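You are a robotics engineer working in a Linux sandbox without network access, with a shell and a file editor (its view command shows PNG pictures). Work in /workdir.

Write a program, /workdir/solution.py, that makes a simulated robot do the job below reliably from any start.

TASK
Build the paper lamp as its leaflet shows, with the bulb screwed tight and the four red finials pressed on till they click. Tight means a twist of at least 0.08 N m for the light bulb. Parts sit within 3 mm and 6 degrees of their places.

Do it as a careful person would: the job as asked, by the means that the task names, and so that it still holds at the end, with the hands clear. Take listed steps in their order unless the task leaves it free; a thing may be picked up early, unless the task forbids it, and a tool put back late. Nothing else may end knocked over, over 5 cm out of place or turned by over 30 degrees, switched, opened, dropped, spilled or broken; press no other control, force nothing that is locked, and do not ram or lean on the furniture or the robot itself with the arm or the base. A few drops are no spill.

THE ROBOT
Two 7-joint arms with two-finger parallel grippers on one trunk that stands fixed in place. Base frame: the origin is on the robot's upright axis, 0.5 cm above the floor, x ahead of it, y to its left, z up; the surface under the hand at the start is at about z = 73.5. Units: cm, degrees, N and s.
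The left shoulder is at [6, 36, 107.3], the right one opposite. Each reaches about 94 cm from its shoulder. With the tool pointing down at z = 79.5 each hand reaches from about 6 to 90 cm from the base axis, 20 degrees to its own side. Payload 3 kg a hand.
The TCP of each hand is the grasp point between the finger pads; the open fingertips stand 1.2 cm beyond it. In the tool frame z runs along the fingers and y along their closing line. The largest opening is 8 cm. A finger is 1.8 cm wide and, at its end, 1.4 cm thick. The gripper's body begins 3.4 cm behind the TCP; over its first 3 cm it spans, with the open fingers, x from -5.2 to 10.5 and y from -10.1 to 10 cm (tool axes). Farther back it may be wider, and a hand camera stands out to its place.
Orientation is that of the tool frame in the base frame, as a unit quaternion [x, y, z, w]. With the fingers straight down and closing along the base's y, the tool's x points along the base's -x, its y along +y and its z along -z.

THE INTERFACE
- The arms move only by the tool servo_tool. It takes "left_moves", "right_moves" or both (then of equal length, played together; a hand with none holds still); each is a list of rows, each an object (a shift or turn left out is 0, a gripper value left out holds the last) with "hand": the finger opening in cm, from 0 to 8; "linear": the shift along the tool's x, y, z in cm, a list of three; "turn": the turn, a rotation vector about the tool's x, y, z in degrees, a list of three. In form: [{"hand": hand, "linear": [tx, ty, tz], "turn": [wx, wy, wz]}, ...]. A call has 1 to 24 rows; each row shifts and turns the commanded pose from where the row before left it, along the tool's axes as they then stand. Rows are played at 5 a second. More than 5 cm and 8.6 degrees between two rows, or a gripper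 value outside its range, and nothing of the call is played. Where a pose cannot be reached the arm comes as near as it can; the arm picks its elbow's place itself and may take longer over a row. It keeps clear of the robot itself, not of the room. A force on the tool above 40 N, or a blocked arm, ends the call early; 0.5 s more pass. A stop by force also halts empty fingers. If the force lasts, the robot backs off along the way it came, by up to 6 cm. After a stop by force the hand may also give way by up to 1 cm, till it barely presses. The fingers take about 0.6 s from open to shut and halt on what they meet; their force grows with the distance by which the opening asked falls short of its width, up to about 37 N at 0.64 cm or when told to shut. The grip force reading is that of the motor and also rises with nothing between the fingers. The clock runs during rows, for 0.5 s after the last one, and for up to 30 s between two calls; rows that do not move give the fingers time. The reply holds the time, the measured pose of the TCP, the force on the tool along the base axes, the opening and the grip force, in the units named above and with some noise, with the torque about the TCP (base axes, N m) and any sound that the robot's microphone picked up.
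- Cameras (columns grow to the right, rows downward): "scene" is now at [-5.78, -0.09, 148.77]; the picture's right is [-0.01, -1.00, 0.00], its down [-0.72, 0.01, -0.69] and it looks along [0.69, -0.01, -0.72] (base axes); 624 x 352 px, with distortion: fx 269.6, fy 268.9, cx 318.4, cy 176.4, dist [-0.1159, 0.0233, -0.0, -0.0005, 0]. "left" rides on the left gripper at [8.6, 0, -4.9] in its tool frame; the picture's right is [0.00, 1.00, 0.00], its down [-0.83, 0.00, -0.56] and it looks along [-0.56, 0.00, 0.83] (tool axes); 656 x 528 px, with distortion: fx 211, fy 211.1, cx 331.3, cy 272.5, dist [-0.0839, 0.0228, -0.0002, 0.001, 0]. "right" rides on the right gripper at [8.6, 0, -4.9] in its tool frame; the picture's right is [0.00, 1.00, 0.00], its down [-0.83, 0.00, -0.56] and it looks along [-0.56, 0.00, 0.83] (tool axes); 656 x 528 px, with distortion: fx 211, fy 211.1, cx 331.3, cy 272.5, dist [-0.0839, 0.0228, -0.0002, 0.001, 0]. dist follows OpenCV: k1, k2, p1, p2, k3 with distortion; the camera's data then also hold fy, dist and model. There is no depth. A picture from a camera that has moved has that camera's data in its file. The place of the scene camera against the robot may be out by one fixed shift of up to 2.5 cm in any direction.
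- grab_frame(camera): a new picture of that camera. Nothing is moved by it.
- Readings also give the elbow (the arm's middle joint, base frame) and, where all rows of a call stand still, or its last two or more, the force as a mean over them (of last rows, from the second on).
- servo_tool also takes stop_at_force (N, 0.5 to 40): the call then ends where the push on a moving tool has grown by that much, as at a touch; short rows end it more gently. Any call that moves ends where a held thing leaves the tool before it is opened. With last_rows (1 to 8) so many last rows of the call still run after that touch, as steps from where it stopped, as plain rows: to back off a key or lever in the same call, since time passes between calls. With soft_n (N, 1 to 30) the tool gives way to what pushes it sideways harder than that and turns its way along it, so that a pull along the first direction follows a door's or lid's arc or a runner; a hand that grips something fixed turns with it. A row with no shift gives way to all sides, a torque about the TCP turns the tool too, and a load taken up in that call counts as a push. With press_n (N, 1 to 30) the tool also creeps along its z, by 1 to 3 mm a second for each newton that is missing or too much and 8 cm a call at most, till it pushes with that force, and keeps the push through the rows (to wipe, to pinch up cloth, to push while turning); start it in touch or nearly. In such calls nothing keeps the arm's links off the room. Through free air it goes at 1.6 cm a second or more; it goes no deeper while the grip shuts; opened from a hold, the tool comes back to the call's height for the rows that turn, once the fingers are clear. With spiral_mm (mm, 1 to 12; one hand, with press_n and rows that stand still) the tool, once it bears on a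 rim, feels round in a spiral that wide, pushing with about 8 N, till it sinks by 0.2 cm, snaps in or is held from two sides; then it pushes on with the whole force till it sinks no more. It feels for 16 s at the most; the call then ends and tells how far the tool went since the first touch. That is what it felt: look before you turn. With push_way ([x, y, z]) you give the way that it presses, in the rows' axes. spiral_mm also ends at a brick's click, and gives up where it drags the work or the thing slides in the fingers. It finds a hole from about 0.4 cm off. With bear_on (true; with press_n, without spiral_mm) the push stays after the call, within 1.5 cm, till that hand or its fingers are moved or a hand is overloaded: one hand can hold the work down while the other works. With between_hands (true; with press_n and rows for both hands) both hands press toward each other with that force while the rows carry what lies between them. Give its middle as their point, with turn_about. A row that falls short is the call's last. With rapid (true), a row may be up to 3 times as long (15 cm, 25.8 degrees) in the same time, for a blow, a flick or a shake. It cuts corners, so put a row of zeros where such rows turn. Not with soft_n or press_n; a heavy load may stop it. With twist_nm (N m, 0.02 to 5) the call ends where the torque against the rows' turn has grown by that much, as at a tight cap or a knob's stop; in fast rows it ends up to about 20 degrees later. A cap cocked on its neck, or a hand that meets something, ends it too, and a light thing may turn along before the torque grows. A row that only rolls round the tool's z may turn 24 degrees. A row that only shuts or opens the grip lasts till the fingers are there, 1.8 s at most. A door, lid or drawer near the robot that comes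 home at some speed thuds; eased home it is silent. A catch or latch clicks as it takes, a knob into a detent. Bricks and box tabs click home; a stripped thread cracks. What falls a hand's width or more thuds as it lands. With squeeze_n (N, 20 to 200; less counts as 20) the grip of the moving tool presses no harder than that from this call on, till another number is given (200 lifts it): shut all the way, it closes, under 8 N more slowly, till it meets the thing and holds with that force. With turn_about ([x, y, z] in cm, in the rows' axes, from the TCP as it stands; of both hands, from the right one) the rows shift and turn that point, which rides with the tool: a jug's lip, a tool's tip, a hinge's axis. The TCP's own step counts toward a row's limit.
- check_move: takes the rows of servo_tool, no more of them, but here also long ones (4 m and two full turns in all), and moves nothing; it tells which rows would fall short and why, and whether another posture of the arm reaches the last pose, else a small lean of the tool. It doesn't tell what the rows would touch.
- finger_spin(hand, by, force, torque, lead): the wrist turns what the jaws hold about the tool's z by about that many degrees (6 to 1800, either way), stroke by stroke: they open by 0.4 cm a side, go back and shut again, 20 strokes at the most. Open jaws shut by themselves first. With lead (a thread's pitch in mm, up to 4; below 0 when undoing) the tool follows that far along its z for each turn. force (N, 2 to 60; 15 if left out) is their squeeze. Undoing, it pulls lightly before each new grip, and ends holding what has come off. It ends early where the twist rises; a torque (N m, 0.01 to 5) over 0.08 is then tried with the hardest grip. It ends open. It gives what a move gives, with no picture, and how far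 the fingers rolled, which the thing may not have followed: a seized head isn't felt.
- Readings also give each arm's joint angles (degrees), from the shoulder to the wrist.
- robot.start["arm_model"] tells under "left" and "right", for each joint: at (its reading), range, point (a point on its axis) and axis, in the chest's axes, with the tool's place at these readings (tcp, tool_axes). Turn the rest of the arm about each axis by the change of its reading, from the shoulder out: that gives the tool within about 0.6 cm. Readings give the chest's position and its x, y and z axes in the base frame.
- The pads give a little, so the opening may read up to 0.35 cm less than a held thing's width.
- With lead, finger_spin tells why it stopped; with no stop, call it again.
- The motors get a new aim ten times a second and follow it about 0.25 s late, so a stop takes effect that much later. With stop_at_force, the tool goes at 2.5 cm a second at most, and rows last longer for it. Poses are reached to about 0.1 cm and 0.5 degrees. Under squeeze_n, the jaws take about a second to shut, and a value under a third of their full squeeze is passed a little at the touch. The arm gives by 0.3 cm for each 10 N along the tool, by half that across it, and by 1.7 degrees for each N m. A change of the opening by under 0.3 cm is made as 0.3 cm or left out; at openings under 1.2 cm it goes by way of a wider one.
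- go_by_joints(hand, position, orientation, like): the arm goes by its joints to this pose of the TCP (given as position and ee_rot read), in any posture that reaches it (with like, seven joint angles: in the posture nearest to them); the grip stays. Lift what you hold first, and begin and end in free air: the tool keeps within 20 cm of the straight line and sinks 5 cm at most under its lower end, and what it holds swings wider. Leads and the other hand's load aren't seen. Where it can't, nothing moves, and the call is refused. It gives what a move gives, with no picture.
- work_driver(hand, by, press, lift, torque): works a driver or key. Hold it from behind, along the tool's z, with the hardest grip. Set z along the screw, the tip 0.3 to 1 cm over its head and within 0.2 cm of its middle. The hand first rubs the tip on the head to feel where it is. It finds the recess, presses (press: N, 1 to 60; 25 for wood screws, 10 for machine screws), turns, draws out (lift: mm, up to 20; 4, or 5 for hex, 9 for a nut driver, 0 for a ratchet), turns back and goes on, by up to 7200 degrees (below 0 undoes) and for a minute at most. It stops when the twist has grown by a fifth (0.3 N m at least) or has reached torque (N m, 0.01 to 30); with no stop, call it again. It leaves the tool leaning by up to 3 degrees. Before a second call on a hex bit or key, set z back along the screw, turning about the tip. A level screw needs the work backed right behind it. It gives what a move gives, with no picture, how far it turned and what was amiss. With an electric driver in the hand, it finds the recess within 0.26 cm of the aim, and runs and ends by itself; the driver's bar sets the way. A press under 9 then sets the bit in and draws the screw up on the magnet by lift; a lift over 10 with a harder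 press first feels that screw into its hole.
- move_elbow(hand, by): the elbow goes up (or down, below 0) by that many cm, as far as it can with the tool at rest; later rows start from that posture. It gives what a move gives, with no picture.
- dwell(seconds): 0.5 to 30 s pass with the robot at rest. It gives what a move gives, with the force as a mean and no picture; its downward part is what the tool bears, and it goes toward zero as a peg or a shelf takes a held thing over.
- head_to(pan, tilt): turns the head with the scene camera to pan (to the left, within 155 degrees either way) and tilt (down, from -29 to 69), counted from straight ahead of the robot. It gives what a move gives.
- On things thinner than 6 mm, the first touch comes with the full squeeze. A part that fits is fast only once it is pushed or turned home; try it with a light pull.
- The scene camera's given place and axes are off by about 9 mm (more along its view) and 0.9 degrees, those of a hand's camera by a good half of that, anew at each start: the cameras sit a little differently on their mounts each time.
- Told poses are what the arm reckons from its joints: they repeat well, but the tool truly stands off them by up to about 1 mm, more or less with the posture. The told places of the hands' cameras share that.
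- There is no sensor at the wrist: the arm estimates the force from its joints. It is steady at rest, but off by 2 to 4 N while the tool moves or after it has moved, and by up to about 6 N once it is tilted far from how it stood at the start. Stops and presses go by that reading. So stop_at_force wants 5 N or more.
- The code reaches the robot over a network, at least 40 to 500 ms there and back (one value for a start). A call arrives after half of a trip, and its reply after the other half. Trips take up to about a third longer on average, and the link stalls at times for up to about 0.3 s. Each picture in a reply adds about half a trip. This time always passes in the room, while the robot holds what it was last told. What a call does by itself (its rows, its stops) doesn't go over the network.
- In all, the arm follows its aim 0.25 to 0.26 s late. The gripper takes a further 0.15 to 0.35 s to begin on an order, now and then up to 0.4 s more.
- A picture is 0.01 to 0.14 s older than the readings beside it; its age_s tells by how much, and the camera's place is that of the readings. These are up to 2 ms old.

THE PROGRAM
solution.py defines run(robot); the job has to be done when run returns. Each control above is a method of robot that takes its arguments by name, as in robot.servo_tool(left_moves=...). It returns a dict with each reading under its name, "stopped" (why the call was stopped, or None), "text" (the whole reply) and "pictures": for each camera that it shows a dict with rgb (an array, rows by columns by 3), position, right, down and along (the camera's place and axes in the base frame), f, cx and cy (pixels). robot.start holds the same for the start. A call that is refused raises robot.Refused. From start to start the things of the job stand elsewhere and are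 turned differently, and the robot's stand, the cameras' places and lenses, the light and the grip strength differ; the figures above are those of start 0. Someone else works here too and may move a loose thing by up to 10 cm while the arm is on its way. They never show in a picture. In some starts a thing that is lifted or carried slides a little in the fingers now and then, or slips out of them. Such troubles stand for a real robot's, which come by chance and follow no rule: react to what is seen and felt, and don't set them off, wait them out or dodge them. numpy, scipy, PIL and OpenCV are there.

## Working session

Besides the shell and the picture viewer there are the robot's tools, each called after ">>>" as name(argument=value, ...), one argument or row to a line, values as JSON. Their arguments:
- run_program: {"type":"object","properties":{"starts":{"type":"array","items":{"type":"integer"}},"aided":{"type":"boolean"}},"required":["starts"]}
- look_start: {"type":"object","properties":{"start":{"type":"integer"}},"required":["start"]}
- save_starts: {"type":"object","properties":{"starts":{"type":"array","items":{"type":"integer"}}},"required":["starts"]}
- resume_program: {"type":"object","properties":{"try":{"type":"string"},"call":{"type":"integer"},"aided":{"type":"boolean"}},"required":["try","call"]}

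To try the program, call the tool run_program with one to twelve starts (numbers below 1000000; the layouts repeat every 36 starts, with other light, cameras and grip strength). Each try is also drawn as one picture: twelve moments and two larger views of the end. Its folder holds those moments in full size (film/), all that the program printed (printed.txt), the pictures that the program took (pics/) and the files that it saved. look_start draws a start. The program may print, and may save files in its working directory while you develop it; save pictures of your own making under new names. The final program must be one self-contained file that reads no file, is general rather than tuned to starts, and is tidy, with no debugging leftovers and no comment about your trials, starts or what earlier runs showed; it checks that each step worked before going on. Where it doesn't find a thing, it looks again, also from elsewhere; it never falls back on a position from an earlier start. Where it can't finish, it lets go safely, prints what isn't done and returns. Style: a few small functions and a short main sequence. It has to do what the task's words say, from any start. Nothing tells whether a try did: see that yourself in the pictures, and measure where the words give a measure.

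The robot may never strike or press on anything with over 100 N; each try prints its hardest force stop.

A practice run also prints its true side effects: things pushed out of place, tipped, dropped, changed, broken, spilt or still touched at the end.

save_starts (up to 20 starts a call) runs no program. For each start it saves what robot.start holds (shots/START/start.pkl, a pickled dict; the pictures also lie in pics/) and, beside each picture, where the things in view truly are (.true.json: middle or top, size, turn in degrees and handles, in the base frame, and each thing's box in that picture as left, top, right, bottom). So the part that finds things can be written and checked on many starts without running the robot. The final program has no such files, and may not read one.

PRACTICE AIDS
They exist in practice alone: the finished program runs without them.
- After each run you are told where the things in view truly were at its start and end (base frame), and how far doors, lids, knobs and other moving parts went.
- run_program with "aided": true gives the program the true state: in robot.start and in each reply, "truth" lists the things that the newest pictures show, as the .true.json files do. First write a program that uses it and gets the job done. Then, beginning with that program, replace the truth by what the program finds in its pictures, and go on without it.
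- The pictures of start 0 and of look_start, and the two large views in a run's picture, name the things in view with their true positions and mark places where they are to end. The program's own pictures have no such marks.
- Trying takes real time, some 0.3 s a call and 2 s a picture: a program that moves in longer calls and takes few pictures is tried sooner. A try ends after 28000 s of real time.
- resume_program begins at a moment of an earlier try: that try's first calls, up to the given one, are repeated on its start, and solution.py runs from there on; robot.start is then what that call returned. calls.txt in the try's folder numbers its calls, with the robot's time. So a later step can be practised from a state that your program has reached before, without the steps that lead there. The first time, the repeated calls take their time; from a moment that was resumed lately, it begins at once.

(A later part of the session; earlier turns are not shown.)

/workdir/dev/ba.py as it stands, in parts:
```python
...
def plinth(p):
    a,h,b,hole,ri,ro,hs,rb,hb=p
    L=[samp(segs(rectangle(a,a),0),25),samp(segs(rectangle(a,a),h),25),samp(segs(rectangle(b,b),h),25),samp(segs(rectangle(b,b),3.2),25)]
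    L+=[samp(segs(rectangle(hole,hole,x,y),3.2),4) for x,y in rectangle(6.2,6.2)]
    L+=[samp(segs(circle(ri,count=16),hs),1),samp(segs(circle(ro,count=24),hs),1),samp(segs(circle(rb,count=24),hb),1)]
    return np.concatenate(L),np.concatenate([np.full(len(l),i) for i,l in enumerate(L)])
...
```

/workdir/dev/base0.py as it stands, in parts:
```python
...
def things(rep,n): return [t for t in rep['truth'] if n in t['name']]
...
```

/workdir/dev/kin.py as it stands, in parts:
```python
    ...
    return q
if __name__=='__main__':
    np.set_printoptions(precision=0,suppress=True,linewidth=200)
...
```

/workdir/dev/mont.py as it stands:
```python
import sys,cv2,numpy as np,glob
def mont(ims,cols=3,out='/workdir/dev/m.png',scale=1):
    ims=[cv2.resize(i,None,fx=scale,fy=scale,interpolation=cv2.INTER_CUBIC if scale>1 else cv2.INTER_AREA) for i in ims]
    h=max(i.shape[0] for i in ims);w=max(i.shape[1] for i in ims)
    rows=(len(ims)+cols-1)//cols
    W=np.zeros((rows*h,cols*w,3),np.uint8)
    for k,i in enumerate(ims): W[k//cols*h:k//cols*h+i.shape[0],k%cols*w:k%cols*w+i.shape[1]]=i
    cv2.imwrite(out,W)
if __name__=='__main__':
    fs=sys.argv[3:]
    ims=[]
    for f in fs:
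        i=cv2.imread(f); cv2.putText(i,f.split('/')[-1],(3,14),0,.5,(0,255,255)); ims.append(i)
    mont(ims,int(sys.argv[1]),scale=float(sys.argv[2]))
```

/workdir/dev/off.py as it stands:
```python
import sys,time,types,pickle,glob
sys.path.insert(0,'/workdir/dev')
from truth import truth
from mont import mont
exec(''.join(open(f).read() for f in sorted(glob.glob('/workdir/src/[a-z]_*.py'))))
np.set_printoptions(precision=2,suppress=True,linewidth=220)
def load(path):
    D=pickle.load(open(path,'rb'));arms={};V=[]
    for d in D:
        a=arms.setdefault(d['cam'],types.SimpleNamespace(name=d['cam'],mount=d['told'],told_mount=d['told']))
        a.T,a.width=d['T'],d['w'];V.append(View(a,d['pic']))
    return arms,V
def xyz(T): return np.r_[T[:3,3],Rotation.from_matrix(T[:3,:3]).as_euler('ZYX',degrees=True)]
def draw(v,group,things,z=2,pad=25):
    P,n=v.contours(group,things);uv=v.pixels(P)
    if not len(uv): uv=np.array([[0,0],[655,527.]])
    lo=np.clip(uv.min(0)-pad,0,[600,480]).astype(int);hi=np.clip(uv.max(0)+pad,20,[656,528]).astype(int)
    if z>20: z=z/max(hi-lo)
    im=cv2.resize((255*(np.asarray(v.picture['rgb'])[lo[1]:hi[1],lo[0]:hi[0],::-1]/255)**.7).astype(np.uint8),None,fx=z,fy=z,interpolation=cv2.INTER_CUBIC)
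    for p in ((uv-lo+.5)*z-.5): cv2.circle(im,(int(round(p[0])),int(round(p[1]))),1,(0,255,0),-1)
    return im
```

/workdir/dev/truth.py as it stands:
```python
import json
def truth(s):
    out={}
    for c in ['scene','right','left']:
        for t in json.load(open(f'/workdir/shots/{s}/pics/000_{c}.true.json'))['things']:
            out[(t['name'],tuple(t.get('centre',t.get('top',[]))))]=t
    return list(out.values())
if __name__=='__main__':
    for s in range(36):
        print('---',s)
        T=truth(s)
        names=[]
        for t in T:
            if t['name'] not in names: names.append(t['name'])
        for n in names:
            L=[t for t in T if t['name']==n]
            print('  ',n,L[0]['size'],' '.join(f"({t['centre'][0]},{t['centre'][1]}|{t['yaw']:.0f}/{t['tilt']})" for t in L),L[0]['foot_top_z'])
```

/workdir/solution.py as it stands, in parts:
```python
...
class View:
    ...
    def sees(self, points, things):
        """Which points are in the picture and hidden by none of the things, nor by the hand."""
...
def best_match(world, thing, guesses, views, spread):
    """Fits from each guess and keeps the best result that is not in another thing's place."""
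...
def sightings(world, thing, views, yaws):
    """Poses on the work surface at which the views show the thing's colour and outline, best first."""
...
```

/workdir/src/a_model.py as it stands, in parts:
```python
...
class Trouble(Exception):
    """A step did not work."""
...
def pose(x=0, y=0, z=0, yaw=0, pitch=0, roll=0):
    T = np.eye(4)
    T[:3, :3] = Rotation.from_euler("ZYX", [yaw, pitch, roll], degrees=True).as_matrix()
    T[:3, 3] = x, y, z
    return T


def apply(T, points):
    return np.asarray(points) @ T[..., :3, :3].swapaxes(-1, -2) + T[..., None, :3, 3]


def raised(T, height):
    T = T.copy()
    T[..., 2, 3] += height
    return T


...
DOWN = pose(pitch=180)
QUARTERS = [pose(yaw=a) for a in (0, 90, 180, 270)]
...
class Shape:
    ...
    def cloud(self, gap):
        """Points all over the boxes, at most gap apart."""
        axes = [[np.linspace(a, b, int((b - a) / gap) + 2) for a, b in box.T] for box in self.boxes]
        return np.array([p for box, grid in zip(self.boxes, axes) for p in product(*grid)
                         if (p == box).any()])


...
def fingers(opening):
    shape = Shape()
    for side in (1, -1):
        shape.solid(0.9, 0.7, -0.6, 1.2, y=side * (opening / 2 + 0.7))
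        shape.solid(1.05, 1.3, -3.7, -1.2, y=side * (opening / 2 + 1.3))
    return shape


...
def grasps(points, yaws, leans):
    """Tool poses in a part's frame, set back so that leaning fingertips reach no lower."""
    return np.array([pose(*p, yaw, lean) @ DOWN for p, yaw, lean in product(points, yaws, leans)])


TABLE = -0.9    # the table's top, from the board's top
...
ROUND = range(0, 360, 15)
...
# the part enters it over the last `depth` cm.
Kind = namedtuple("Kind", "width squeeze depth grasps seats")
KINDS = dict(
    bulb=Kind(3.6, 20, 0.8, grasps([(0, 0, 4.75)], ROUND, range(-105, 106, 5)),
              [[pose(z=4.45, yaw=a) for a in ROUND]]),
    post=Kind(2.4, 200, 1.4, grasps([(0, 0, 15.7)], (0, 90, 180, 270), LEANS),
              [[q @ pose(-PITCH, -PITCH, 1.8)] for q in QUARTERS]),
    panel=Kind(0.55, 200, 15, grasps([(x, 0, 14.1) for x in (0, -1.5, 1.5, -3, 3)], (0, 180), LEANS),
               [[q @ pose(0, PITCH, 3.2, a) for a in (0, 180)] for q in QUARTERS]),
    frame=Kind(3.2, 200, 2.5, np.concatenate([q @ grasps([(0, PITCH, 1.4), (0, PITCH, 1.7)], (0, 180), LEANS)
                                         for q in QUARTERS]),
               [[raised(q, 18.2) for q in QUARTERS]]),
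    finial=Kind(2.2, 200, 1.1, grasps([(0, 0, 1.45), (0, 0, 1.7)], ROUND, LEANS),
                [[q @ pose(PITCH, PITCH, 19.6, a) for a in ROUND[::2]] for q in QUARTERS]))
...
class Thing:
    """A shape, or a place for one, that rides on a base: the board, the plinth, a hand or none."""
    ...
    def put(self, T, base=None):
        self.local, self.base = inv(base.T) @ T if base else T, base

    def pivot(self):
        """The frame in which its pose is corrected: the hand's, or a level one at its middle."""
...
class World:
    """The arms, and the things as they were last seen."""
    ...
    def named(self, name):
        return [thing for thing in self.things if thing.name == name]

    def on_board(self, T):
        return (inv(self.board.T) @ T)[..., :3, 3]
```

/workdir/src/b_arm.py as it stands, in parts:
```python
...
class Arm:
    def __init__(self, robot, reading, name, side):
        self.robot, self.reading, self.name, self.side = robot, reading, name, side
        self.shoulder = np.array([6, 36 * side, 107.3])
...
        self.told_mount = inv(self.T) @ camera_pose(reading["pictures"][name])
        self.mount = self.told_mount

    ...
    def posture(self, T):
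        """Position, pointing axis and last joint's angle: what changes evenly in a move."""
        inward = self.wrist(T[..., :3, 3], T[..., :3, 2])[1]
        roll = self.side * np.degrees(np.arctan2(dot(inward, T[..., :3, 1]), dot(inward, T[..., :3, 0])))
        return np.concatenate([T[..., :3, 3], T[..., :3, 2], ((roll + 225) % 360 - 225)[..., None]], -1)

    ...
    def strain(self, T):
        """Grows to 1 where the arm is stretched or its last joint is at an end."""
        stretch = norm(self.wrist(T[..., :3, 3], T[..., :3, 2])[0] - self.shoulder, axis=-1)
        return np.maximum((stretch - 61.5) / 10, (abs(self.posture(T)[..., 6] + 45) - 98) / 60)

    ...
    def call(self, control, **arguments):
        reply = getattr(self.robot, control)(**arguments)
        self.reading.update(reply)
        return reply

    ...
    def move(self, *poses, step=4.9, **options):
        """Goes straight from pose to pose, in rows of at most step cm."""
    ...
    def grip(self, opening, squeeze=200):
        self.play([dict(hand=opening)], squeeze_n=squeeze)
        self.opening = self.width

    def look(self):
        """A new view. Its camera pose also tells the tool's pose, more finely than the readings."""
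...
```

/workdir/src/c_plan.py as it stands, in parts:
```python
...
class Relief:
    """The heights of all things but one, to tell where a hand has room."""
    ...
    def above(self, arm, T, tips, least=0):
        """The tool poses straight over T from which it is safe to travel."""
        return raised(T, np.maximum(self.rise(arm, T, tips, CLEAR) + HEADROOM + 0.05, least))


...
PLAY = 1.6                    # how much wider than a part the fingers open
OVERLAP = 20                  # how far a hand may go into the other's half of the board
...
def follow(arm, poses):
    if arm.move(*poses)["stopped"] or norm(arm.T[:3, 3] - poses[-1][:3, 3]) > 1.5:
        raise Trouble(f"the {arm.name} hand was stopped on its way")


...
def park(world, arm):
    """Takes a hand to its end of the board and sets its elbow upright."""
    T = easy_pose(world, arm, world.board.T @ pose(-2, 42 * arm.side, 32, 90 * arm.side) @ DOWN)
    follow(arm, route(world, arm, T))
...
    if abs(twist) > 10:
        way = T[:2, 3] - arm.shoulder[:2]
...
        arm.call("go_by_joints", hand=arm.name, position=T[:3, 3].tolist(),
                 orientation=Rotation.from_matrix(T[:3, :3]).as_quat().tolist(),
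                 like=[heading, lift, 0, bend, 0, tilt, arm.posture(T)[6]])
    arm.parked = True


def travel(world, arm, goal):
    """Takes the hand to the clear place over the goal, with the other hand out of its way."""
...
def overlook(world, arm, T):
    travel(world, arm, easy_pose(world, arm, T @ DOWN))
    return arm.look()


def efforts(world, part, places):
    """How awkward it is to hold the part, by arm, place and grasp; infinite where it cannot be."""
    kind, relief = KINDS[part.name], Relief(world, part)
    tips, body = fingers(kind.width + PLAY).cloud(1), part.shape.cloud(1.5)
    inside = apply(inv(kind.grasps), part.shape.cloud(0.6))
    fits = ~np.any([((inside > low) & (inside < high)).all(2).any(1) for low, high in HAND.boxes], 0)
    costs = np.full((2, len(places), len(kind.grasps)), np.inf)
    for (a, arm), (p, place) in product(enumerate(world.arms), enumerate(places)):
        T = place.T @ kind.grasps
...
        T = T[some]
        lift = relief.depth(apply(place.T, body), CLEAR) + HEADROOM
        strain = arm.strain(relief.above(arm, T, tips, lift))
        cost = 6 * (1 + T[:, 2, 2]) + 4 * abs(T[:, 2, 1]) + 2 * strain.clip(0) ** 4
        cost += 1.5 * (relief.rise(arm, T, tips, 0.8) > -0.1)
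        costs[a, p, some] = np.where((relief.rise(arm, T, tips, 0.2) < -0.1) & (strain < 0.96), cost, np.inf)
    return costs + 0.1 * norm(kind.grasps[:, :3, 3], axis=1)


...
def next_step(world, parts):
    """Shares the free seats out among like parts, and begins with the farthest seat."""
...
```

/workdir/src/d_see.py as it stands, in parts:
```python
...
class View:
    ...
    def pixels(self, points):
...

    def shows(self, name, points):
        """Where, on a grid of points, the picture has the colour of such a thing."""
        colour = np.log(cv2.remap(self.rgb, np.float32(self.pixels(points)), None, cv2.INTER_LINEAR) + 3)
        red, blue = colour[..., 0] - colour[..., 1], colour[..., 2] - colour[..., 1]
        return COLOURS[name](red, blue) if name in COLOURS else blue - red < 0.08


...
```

```bash
cd /workdir; python3 - <<'E'
s=open('src/c_plan.py').read()
s=s.replace('''    swing, lift, twist, bend, _, tilt, _ = arm.joints
''','''    _, lift, twist, bend, _, tilt, _ = arm.joints
''').replace("heading = np.degrees(np.arctan2(way[1], way[0])) + arm.facing","heading = -arm.side * np.degrees(np.arctan2(way[1], way[0]))")
s=s.replace('''        some = np.flatnonzero(fits & (T[:, 2, 2] < -0.45) & (arm.strain(T) < 1))
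''','''        allowed = arm.side * world.on_board(place.T)[1] > -OVERLAP
        some = np.flatnonzero(allowed & fits & (T[:, 2, 2] < -0.45) & (arm.strain(T) < 1))
''')
open('src/c_plan.py','w').write(s)
s=open('src/b_arm.py').read()
s=s.replace("self.load, self.opening = None, self.width","self.load, self.opening, self.parked = None, self.width, False")
open('src/b_arm.py','w').write(s)
E
cat > src/e_find.py <<'E'
# ---------------------------------------------------------------- finding

SEEN = 0.33    # the least match of a thing that is there

# How far x, y, z, yaw, pitch and roll may be off: at first sight, when seen before, and in the hand.
ROUGH = dict(plinth=(1, 1, 0.3, 4, 0, 0), frame=(1, 1, 0.1, 4, 0, 0), bulb=(0.6, 0.6, 0.4, 12, 6, 0),
             finial=(0.4, 0.4, 0.2, 0, 0, 0), post=(0.15, 0.15, 0.05, 2, 0.7, 0.7),
             panel=(0.3, 0.1, 0.05, 1, 0, 2))
CLOSE = dict(ROUGH, plinth=(0.3, 0.3, 0.02, 2, 0, 0), frame=(0.3, 0.3, 0.02, 2, 0, 0),
             bulb=(0.3, 0.3, 0.03, 6, 1, 0), finial=(0.3, 0.3, 0.02, 0, 0, 0),
             board=(0.2, 0.2, 0.02, 0.3, 0, 0))
HELD = dict(bulb=(0.2, 0.05, 0.2, 4, 6, 4), post=(0.2, 0.05, 0.3, 0.7, 3, 0.7),
            panel=(0.3, 0.05, 0.3, 0.7, 3, 0.7), frame=(0.3, 0.1, 0.2, 1.5, 3, 2),
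            finial=(0.2, 0.05, 0.2, 1, 3, 1))


def locate(world, thing, views):
    """Tells whether the views show the thing: where it was, in a holder, or on the work surface."""
    guesses = [thing.T] + sightings(world, thing, views, ROUND if thing.name != "finial" else [0])
    if thing is world.plinth:
        guesses += [T @ pose(yaw=a) for T in guesses[1:2] for a in range(-30, 60, 15)]
    return best_match(world, thing, guesses, views, ROUGH[thing.name]) > SEEN


def search(world, thing):
    """Looks for a thing from ever more places, beginning where it was last."""
    x, y, _ = world.on_board(thing.T)
    spots = [(x - 4, y, 0), (x, y, 90), (x, y, 180)]
    spots += sorted(product((-8, 10), (-36, -12, 12, 36), (0, 180)), key=lambda spot: abs(spot[1] - y))
    views = []
    for x, y, yaw in spots:
        arm = max(world.arms, key=lambda arm: arm.side * y - 10 * arm.parked)
        views.append(overlook(world, arm, world.board.T @ pose(x, y, 20, yaw * arm.side)))
        if len(views) > 1 and locate(world, thing, views):
            return
    raise Trouble(f"a {thing.name} is nowhere to be seen")


def calibrate(world, arm):
    """Looks at the plinth from all sides, which shows how the camera sits on the hand."""
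    x, y, z = world.plinth.T[:3, 3]
    s = arm.side
    tour = [world.board.T @ pose(2, 25 * s, 27), pose(x - 6, y + 14 * s, z + 22, roll=-30 * s),
            pose(x - 4, y + 3 * s, z + 23, 90 * s), pose(x - 14, y + 2 * s, z + 19, pitch=-20),
            pose(x - 2, y + 5 * s, z + 24, -90 * s), pose(x - 8, y + 3 * s, z + 22, 180, 25),
            world.board.T @ pose(12, 30 * s, 26, 180)]
    views = [overlook(world, arm, T) for T in tour]
    if fit(world, world.plinth, views, (0.5, 0.5, 0.5, 1, 0, 0), (0.4, 0.4, 0.6, 0.5, 0.5, 0.5)) < SEEN:
        raise Trouble("the views of the plinth do not agree")
    return views


def face_grooves(world, post, views):
    """Turns a post's pose so that its grooves lie where the views show dark stripes."""
    darkness = np.zeros(4)
    stripes = np.array([[(1.2, y, z) for z in range(3, 16)] for y in (0, -0.8, 0.8)])
    for (face, turn), view in product(enumerate(QUARTERS), views):
        x, y, _ = (inv(post.T @ turn) @ view.T)[:3, 3]
        points = apply(post.T @ turn, stripes)
        light = view.colours(points).mean(2)
        if x > 1.2 * abs(y):
            darkness[face] += (light[1:].min(0) - light[0] - 0.17) @ view.sees(points[0], world.things)
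    post.put(post.T @ QUARTERS[np.argmax(darkness + np.roll(darkness, -1))], post.base)


def survey(world):
    """Finds the board, the plinth, the leaflet and all parts."""
    board, views = world.board, []
    for arm in world.arms:
        follow(arm, [raised(arm.T, 112 - arm.T[2, 3]), pose(50, 20 * arm.side, 112) @ DOWN])
        views.append(arm.look())
    guesses = sightings(world, board, views, range(-40, 41, 2))
    if not guesses:
        raise Trouble("the work board is not in sight")
    board.put(guesses[0])
    fit(world, board, views, (1, 1, 0.8, 1.5, 0, 0))
    leaflet = Thing("leaflet", pose())
    guesses = [board.T @ pose(21, y, TABLE, pitch=-63) for y in range(-10, 11, 5)]
    best_match(world, leaflet, guesses, views, (2, 2.5, 0, 6, 0, 0))
    world.things.append(leaflet)
    if not locate(world, world.plinth, views):
        search(world, world.plinth)
    world.things.append(world.plinth)
    views = [view for arm in reversed(world.arms) for view in calibrate(world, arm)]
    fit(world, board, views, (0.5, 0.5, 0.5, 1, 0, 0))
    fit(world, leaflet, views, (0.7, 0.7, 0.5, 1, 0, 0))
    for part in world.named("post") + world.named("panel"):
        if part.name == "post":
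            face_grooves(world, part, views)
        fit(world, part, views, ROUGH[part.name])
    for name in ["frame", "bulb"] + 4 * ["finial"]:
        part = Thing(name, board.T)
        if not locate(world, part, views):
            search(world, part)
        world.things.append(part)


E
cat > src/f_handle.py <<'E'
# ---------------------------------------------------------------- handling

def confirm(world, thing, view):
    """Measures a thing anew, where it should be."""
    before = thing.T
    if fit(world, thing, [view], (HELD if thing is view.arm.load else CLOSE)[thing.name]) < SEEN:
        thing.put(before, thing.base)
        raise Trouble(f"the {thing.name} is not where it was", thing)


def check_grip(arm):
    if not -0.35 < arm.width - KINDS[arm.load.name].width < 0.3:
        raise Trouble(f"the {arm.load.name} is not in the {arm.name} hand", arm.load)


def pick(world, arm, part, grasp):
    kind = KINDS[part.name]
    arm.grip(kind.width + PLAY)
    travel(world, arm, part.T @ grasp)
    confirm(world, part, arm.look())
    follow(arm, [raised(part.T @ grasp, 3.5)])
    confirm(world, part, arm.look())
    if arm.move(raised(part.T @ grasp, 3), part.T @ grasp, step=0.4, stop_at_force=7)["stopped"]:
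        raise Trouble(f"the fingers met something by the {part.name}", part)
    arm.grip(0, kind.squeeze)
    arm.load = part
    part.put(arm.T @ inv(grasp), arm)
    check_grip(arm)


def insert(world, arm, place):
    """Brings the held part over its place, and lowers it till it stands there."""
    part, kind = arm.load, KINDS[arm.load.name]
    aim = lambda height: raised(place.T, height) @ inv(part.local)
    gap = lambda: part.T[2, 3] - place.T[2, 3]
    travel(world, arm, aim(0))
    for attempt in range(6):
        for height in (1, 0.4):
            check_grip(arm)
            view = arm.look()
            confirm(world, place.base, view)
            confirm(world, part, view)
            follow(arm, [aim(kind.depth + height)])
        if not arm.move(aim(kind.depth - 0.5), step=0.1, stop_at_force=5)["stopped"]:
            confirm(world, part, arm.look())
            if gap() < kind.depth - 0.3:
                if not arm.move(aim(0.3), step=0.4, stop_at_force=8)["stopped"]:
                    arm.move(aim(-0.3), step=0.1, stop_at_force=6)
                return
        follow(arm, [raised(arm.T, kind.depth + 1 - gap())])
    raise Trouble(f"the {part.name} does not go in")


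def release(world, arm, place):
    part, arm.load = arm.load, None
    arm.grip(arm.width + PLAY)
    part.put(place.T, place.base)
    follow(arm, [Relief(world).above(arm, arm.T, arm.tips())])
    confirm(world, part, arm.look())


def press_home(arm):
    reply = arm.move(raised(arm.T, -2), step=0.1, stop_at_force=30)
    print(reply["text"])


def screw_tight(world, bulb):
    """Takes the bulb from straight above and turns it till it resists."""
    poses = world.plinth.T @ grasps([(0, 0, 9.2)], ROUND, [0])
    relief, tips = Relief(world, bulb), fingers(5.2).cloud(1)
    arm, T = min(product(world.arms, poses), key=lambda pair: pair[0].strain(pair[1]) +
                 abs(pair[0].posture(pair[1])[6] + 45) / 1000)
    arm.grip(KINDS["bulb"].width + PLAY)
    travel(world, arm, T)
    if arm.move(T, step=0.4, stop_at_force=7)["stopped"]:
        raise Trouble("the fingers met something by the bulb", bulb)
    for _ in range(5):
        reply = arm.call("finger_spin", hand=arm.name, by=720, force=15, torque=0.13, lead=2.8)
        if reply["stopped"]:
            break
    arm.grip(KINDS["bulb"].width + PLAY)
    bulb.put(world.plinth.T @ pose(z=3.7), world.plinth)
    follow(arm, [raised(arm.T, 8)])
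    fit(world, world.plinth, [arm.look()], ROUGH["plinth"])


def transfer(world, step):
    pick(world, step.arm, step.part, step.grasp)
    insert(world, step.arm, step.place)
    seated = step.place.seat is not None
    if seated and step.part.name == "finial":
        press_home(step.arm)
    release(world, step.arm, step.place)
    if seated and step.part.name == "bulb":
        screw_tight(world, step.part)
    step.part.seat = step.place.seat


def install(world, name):
    while parts := [part for part in world.named(name) if part.seat is None]:
        transfer(world, next_step(world, parts))


def run(robot):
    world = World(robot)
    survey(world)
    for name in KINDS:
        install(world, name)
E
python3 - <<'E'
s=open('/workdir/src/a_model.py').read()
s=s.replace('"width depth grasps seats"','"width squeeze depth grasps seats"').replace('Kind(3.6, 0.8','Kind(3.6, 20, 0.8').replace('Kind(2.4, 1.4','Kind(2.4, 200, 1.4').replace('Kind(0.55, 15','Kind(0.55, 200, 15').replace('Kind(3.2, 2.5','Kind(3.2, 200, 2.5').replace('Kind(2.2, 1.1','Kind(2.2, 200, 1.1')
open('/workdir/src/a_model.py','w').write(s)
E
cat > dev/tail.py <<'E'


# ======================= development logging (not part of the program)
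import pickle as _pk, traceback as _tb, time as _time
np.set_printoptions(precision=2, suppress=True, linewidth=220)
_L=open('log.txt','w');_F=[];_S={};_G=dict(n=0,pics=0,w=None,clock=0)
def _log(*a): print(f"[{_G['n']}]",*a,file=_L,flush=True)
def _xyz(T): return np.r_[T[:3,3],Rotation.from_matrix(T[:3,:3]).as_euler('ZYX',degrees=True)]
class _Robot:
    def __init__(s,r): s.r=r;s.start=dict(r.start);s.Refused=r.Refused
    def __getattr__(s,name):
        def f(**k):
            rep=getattr(s.r,name)(**k);_G['n']+=1;_G['clock']=rep.get('clock',_G['clock'])
            if name=='grab_frame':
                p=rep['pictures'][k['camera']];p['id']=_G['n'];cv2.imwrite(f"v{_G['n']}.jpg",np.asarray(p['rgb'])[...,::-1],[cv2.IMWRITE_JPEG_QUALITY,98,cv2.IMWRITE_JPEG_SAMPLING_FACTOR,0x111111])
                if 'truth' in rep:_S[('truth',_G['n'])]=rep['truth']
            else:
                h=k.get('hand') or ('left' if 'left_moves' in k else 'right')
                extra={a:b for a,b in rep.items() if not a.startswith(('left_','right_','chest','head')) and a not in('text','pictures','clock','truth','stopped')}
                _log(name[:5],h[0],f"t{_G['clock']:.0f}",len(k.get(h+'_moves',[])),k.get('stop_at_force',''),rep.get(h+'_position'),'F',rep.get(h+'_contact_force'),'w',rep.get(h+'_grip_width'),'j3',rep.get(h+'_joint angles',[0]*3)[2],(rep.get('stopped') or '')[:70],extra or '')
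            return rep
        return f
def _state(w):
    ix=lambda b:None if b is None else b.name if isinstance(b,Arm) else w.things.index(b)
    return dict(things=[(t.name,t.local.copy(),ix(t.base),t.seat) for t in w.things],arms=[{k:v for k,v in vars(a).items() if k in('mount','told_mount','opening','parked')} for a in w.arms])
_fit=fit
def fit(world,thing,views,spread,*a,**k):
    T0=thing.T.copy();P=thing.pivot();others=[(t.name,t.T.copy(),t.base is thing) for t in world.things if t is not thing]
    vs=[dict(pic={x:y for x,y in v.picture.items() if x!='rgb'},T=v.tool,w=v.width,cam=v.arm.name,mount=v.arm.mount) for v in views]
    r=_fit(world,thing,views,spread,*a,**k)
    _F.append(dict(name=thing.name,T0=T0,T=thing.T.copy(),spread=spread,held=isinstance(thing.base,Arm),others=others,views=vs,r=r))
    _log(f'   fit#{len(_F)-1}',thing.name,'held'*isinstance(thing.base,Arm),len(views),f'{r:.2f}',_xyz(inv(P)@thing.T@inv(T0)@P))
    return r
_vi=View.__init__
def _v2(s,arm,p): _vi(s,arm,p);s.width=arm.width
View.__init__=_v2
_transfer=transfer
def transfer(world,st):
    _S[_G['n']]=_state(world);ln=lambda T:round(np.degrees(np.arccos(min(1,-T[2,2]))))
    m=f"{st.part.name[:4]}@{_G['n']}{st.arm.name[0]}{ln(st.part.T@st.grasp)}/{ln(st.place.T@st.grasp)}"+'*'*(st.place.seat is None)
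    print(m,end=' ');_log('=====',m,world.on_board(st.part.T),'->',world.on_board(st.place.T),'grasp',_xyz(st.grasp@DOWN).round(1))
    _transfer(world,st)
_survey=survey
def survey(w):
    _G['w']=w
    if not _RESUME: return _survey(w)
    n,S=_pk.loads(_RESUME);_G['n']+=n
    w.things=[Thing(a,b) for a,b,_,_ in S['things']];A={a.name:a for a in w.arms}
    for t,(_,_,b,seat) in zip(w.things,S['things']): t.base=None if b is None else A.get(b) or w.things[b];t.seat=seat
    w.board,w.plinth=w.named('board')[0],w.named('plinth')[0]
    for a,d in zip(w.arms,S['arms']): vars(a).update(d)
_run=run
def run(robot):
    r=_Robot(robot);t0=_time.process_time()
    if _RESUME: r.start['pictures']={h:r.grab_frame(camera=h)['pictures'][h] for h in('left','right')}
    try: _run(r)
    except Exception as e: _log(_tb.format_exc());print('\nEXC',repr(e)[:200],[f'{f.name}:{f.lineno}' for f in _tb.extract_tb(e.__traceback__)][-4:])
    print(f"END calls {_G['n']} clock {_G['clock']:.0f} cpu {_time.process_time()-t0:.0f}")
    _pk.dump((_F,_S),open('dump.pkl','wb'))
E
cat > dev/build.py <<'E'
import sys,glob,pickle
s=''.join(open(f).read() for f in sorted(glob.glob('/workdir/src/[a-z]_*.py')))
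if sys.argv[1:]!=['final']:
    R=None;a=sys.argv[1:]
    ex=[x for x in a if x.endswith('.py')];a=[x for x in a if x not in ex]
    if a:
        n=int(a[1]);R=pickle.dumps((n,pickle.load(open(f'/workdir/runs/{a[0]}/dump.pkl','rb'))[1][n]))
    s+=open('/workdir/dev/tail.py').read()+f'\n_RESUME={R!r}\n'+''.join(open(x).read() for x in ex)
open('/workdir/solution.py','w').write(s)
compile(s,'s','exec')
E
python3 dev/build.py; grep -n "squeeze" runs/009_start1/solution.py | head -5; df -h /workdir | tail -1
```

```text
51:        b.go(h,grip=0,squeeze_n=200)
70:        short(b.go(h,grip=0,squeeze_n=200));tell(b,h,'panel','heldpanel')
/dev/vda        252G  1.9G   80G   3% /
```

```bash
cd /workdir; python3 - <<'E'
s=open('src/d_see.py').read()
s=s.replace('''    def shows(self, name, points):
        """Where, on a grid of points, the picture has the colour of such a thing."""
        colour = np.log(cv2.remap(self.rgb, np.float32(self.pixels(points)), None, cv2.INTER_LINEAR) + 3)
''','''    def colours(self, points):
        """The logarithms of red, green and blue at a grid of points."""
        return np.log(cv2.remap(self.rgb, np.float32(self.pixels(points)), None, cv2.INTER_LINEAR) + 3)

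    def shows(self, name, points):
        """Where, on a grid of points, the picture has the colour of such a thing."""
        colour = self.colours(points)
''')
open('src/d_see.py','w').write(s)
E
cat > dev/fv.py <<'E'
"""fv.py RUN fit#... : overlays of logged fits (red = before, green = after)"""
from off import *
def restore(run,f):
    arms={};V=[]
    for d in f['views']:
        a=arms.setdefault(d['cam'],FakeArm(d['cam']));a.T,a.width,a.mount=d['T'],d['w'],d['mount']
        V.append(View(a,dict(d['pic'],rgb=cv2.imread(f"{run}/v{d['pic']['id']}.jpg")[...,::-1])))
    t=Thing(f['name'],f['T0'])
    if f['held']:t.put(f['T0'],a)
    w=World.__new__(World);w.things=[t];w.arms=list(arms.values())
    for n,T,r in f['others']:
        o=Thing(n,T);w.things.append(o)
        if r:o.put(T,t)
    w.board=w.named('board')[0];w.plinth=(w.named('plinth')+[None])[0]
    return w,t,V
class FakeArm(Arm):
    T=width=None
    def __init__(s,n):s.name=n
def rundir(r): return glob.glob(f'/workdir/runs/{r}')[0] if '_' in r else glob.glob(f'/workdir/runs/{r}_*')[0]
def dump(r): return pickle.load(open(rundir(r)+'/dump.pkl','rb'))
if __name__=='__main__':
    ims=[];size=int(sys.argv[1])
    for k in sys.argv[2:]:
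        if k.startswith('0') or '_' in k: run=rundir(k);F,S=dump(k);continue
        full=k.endswith('f');f=F[int(k.rstrip('f'))];w,t,V=restore(run,f);t.put(f['T'],t.base)
        g=w.things if full else [t]+[o for o in w.things if o.base is t]
        im=draw(V[-1],g,w.things,size);cv2.putText(im,f"{k} {f['r']:.2f}",(3,14),0,.5,(0,255,255));ims.append(im)
    mont(ims,min(len(ims),1400//size))
E
python3 dev/build.py
```

```text
(no output)
```

>>> run_program(
  starts=[1],
  aided=true,
)

```text
start 1: the program ran to its end; ended at 432 s after 176 calls; force stops 0; side effects: an post is still touched; picture: runs/015_start1/film.png
truly, at the start (base frame, cm): lamp plinth middle [69.8, 3.6, 78.3], turned -90.0 degrees; grooved post middle [77.4, 36.5, 85.2], turned -90.0 degrees; grooved post middle [77.4, 30.3, 85.2], turned 0.0 degrees; grooved post middle [77.4, 24.1, 85.2], turned 0.0 degrees; grooved post middle [77.3, 17.9, 85.2], turned -90.0 degrees; paper panel middle [71.7, -13.2, 83.2], turned 180.0 degrees; paper panel middle [71.7, -18.8, 83.2], turned 180.0 degrees; paper panel middle [71.6, -24.4, 83.2], turned 180.0 degrees; paper panel middle [71.6, -30.0, 83.2], turned 180.0 degrees; top frame middle [56.4, 38.4, 76.4], turned -104.0 degrees; light bulb middle [54.4, 4.8, 77.2], turned -100.0 degrees; red finial middle [65.4, -33.1, 76.9], turned -62.0 degrees; red finial middle [52.3, -1.1, 76.9], turned -148.0 degrees; red finial middle [58.5, -17.1, 76.9], turned -54.0 degrees; red finial middle [80.2, -26.4, 76.9], turned 44.0 degrees; blue work board middle [65.8, 3.6, 76.0], turned -90.0 degrees
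truly, at the end (base frame, cm): lamp plinth middle [69.8, 3.6, 78.3], turned -91.0 degrees; grooved post middle [75.9, -2.7, 86.9], turned 0.0 degrees; grooved post middle [76.1, 9.7, 86.9], turned 179.0 degrees; grooved post middle [63.7, 10.0, 89.3], turned -91.0 degrees; grooved post middle [77.3, 17.9, 85.2], turned -90.0 degrees; paper panel middle [71.7, -13.2, 83.2], turned 180.0 degrees; paper panel middle [71.7, -18.8, 83.2], turned 180.0 degrees; paper panel middle [71.6, -24.4, 83.2], turned 180.0 degrees; paper panel middle [71.6, -30.0, 83.2], turned 180.0 degrees; top frame middle [56.4, 38.4, 76.4], turned -104.0 degrees; light bulb middle [69.8, 3.6, 82.7], turned -178.0 degrees; red finial middle [65.4, -33.1, 76.9], turned -62.0 degrees; red finial middle [52.2, -1.1, 76.9], turned -148.0 degrees; red finial middle [58.5, -17.1, 76.9], turned -54.0 degrees; red finial middle [80.2, -26.4, 76.9], turned 44.0 degrees; blue work board middle [65.8, 3.6, 76.0], turned -90.0 degrees
bulb@43r33/45 post@88l1/0 post@108l10/10 post@132l0/0 
EXC Trouble('the post does not go in') ['install:936', 'transfer:985', 'transfer:924', 'insert:886']
END calls 176 clock 432 cpu 16
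```

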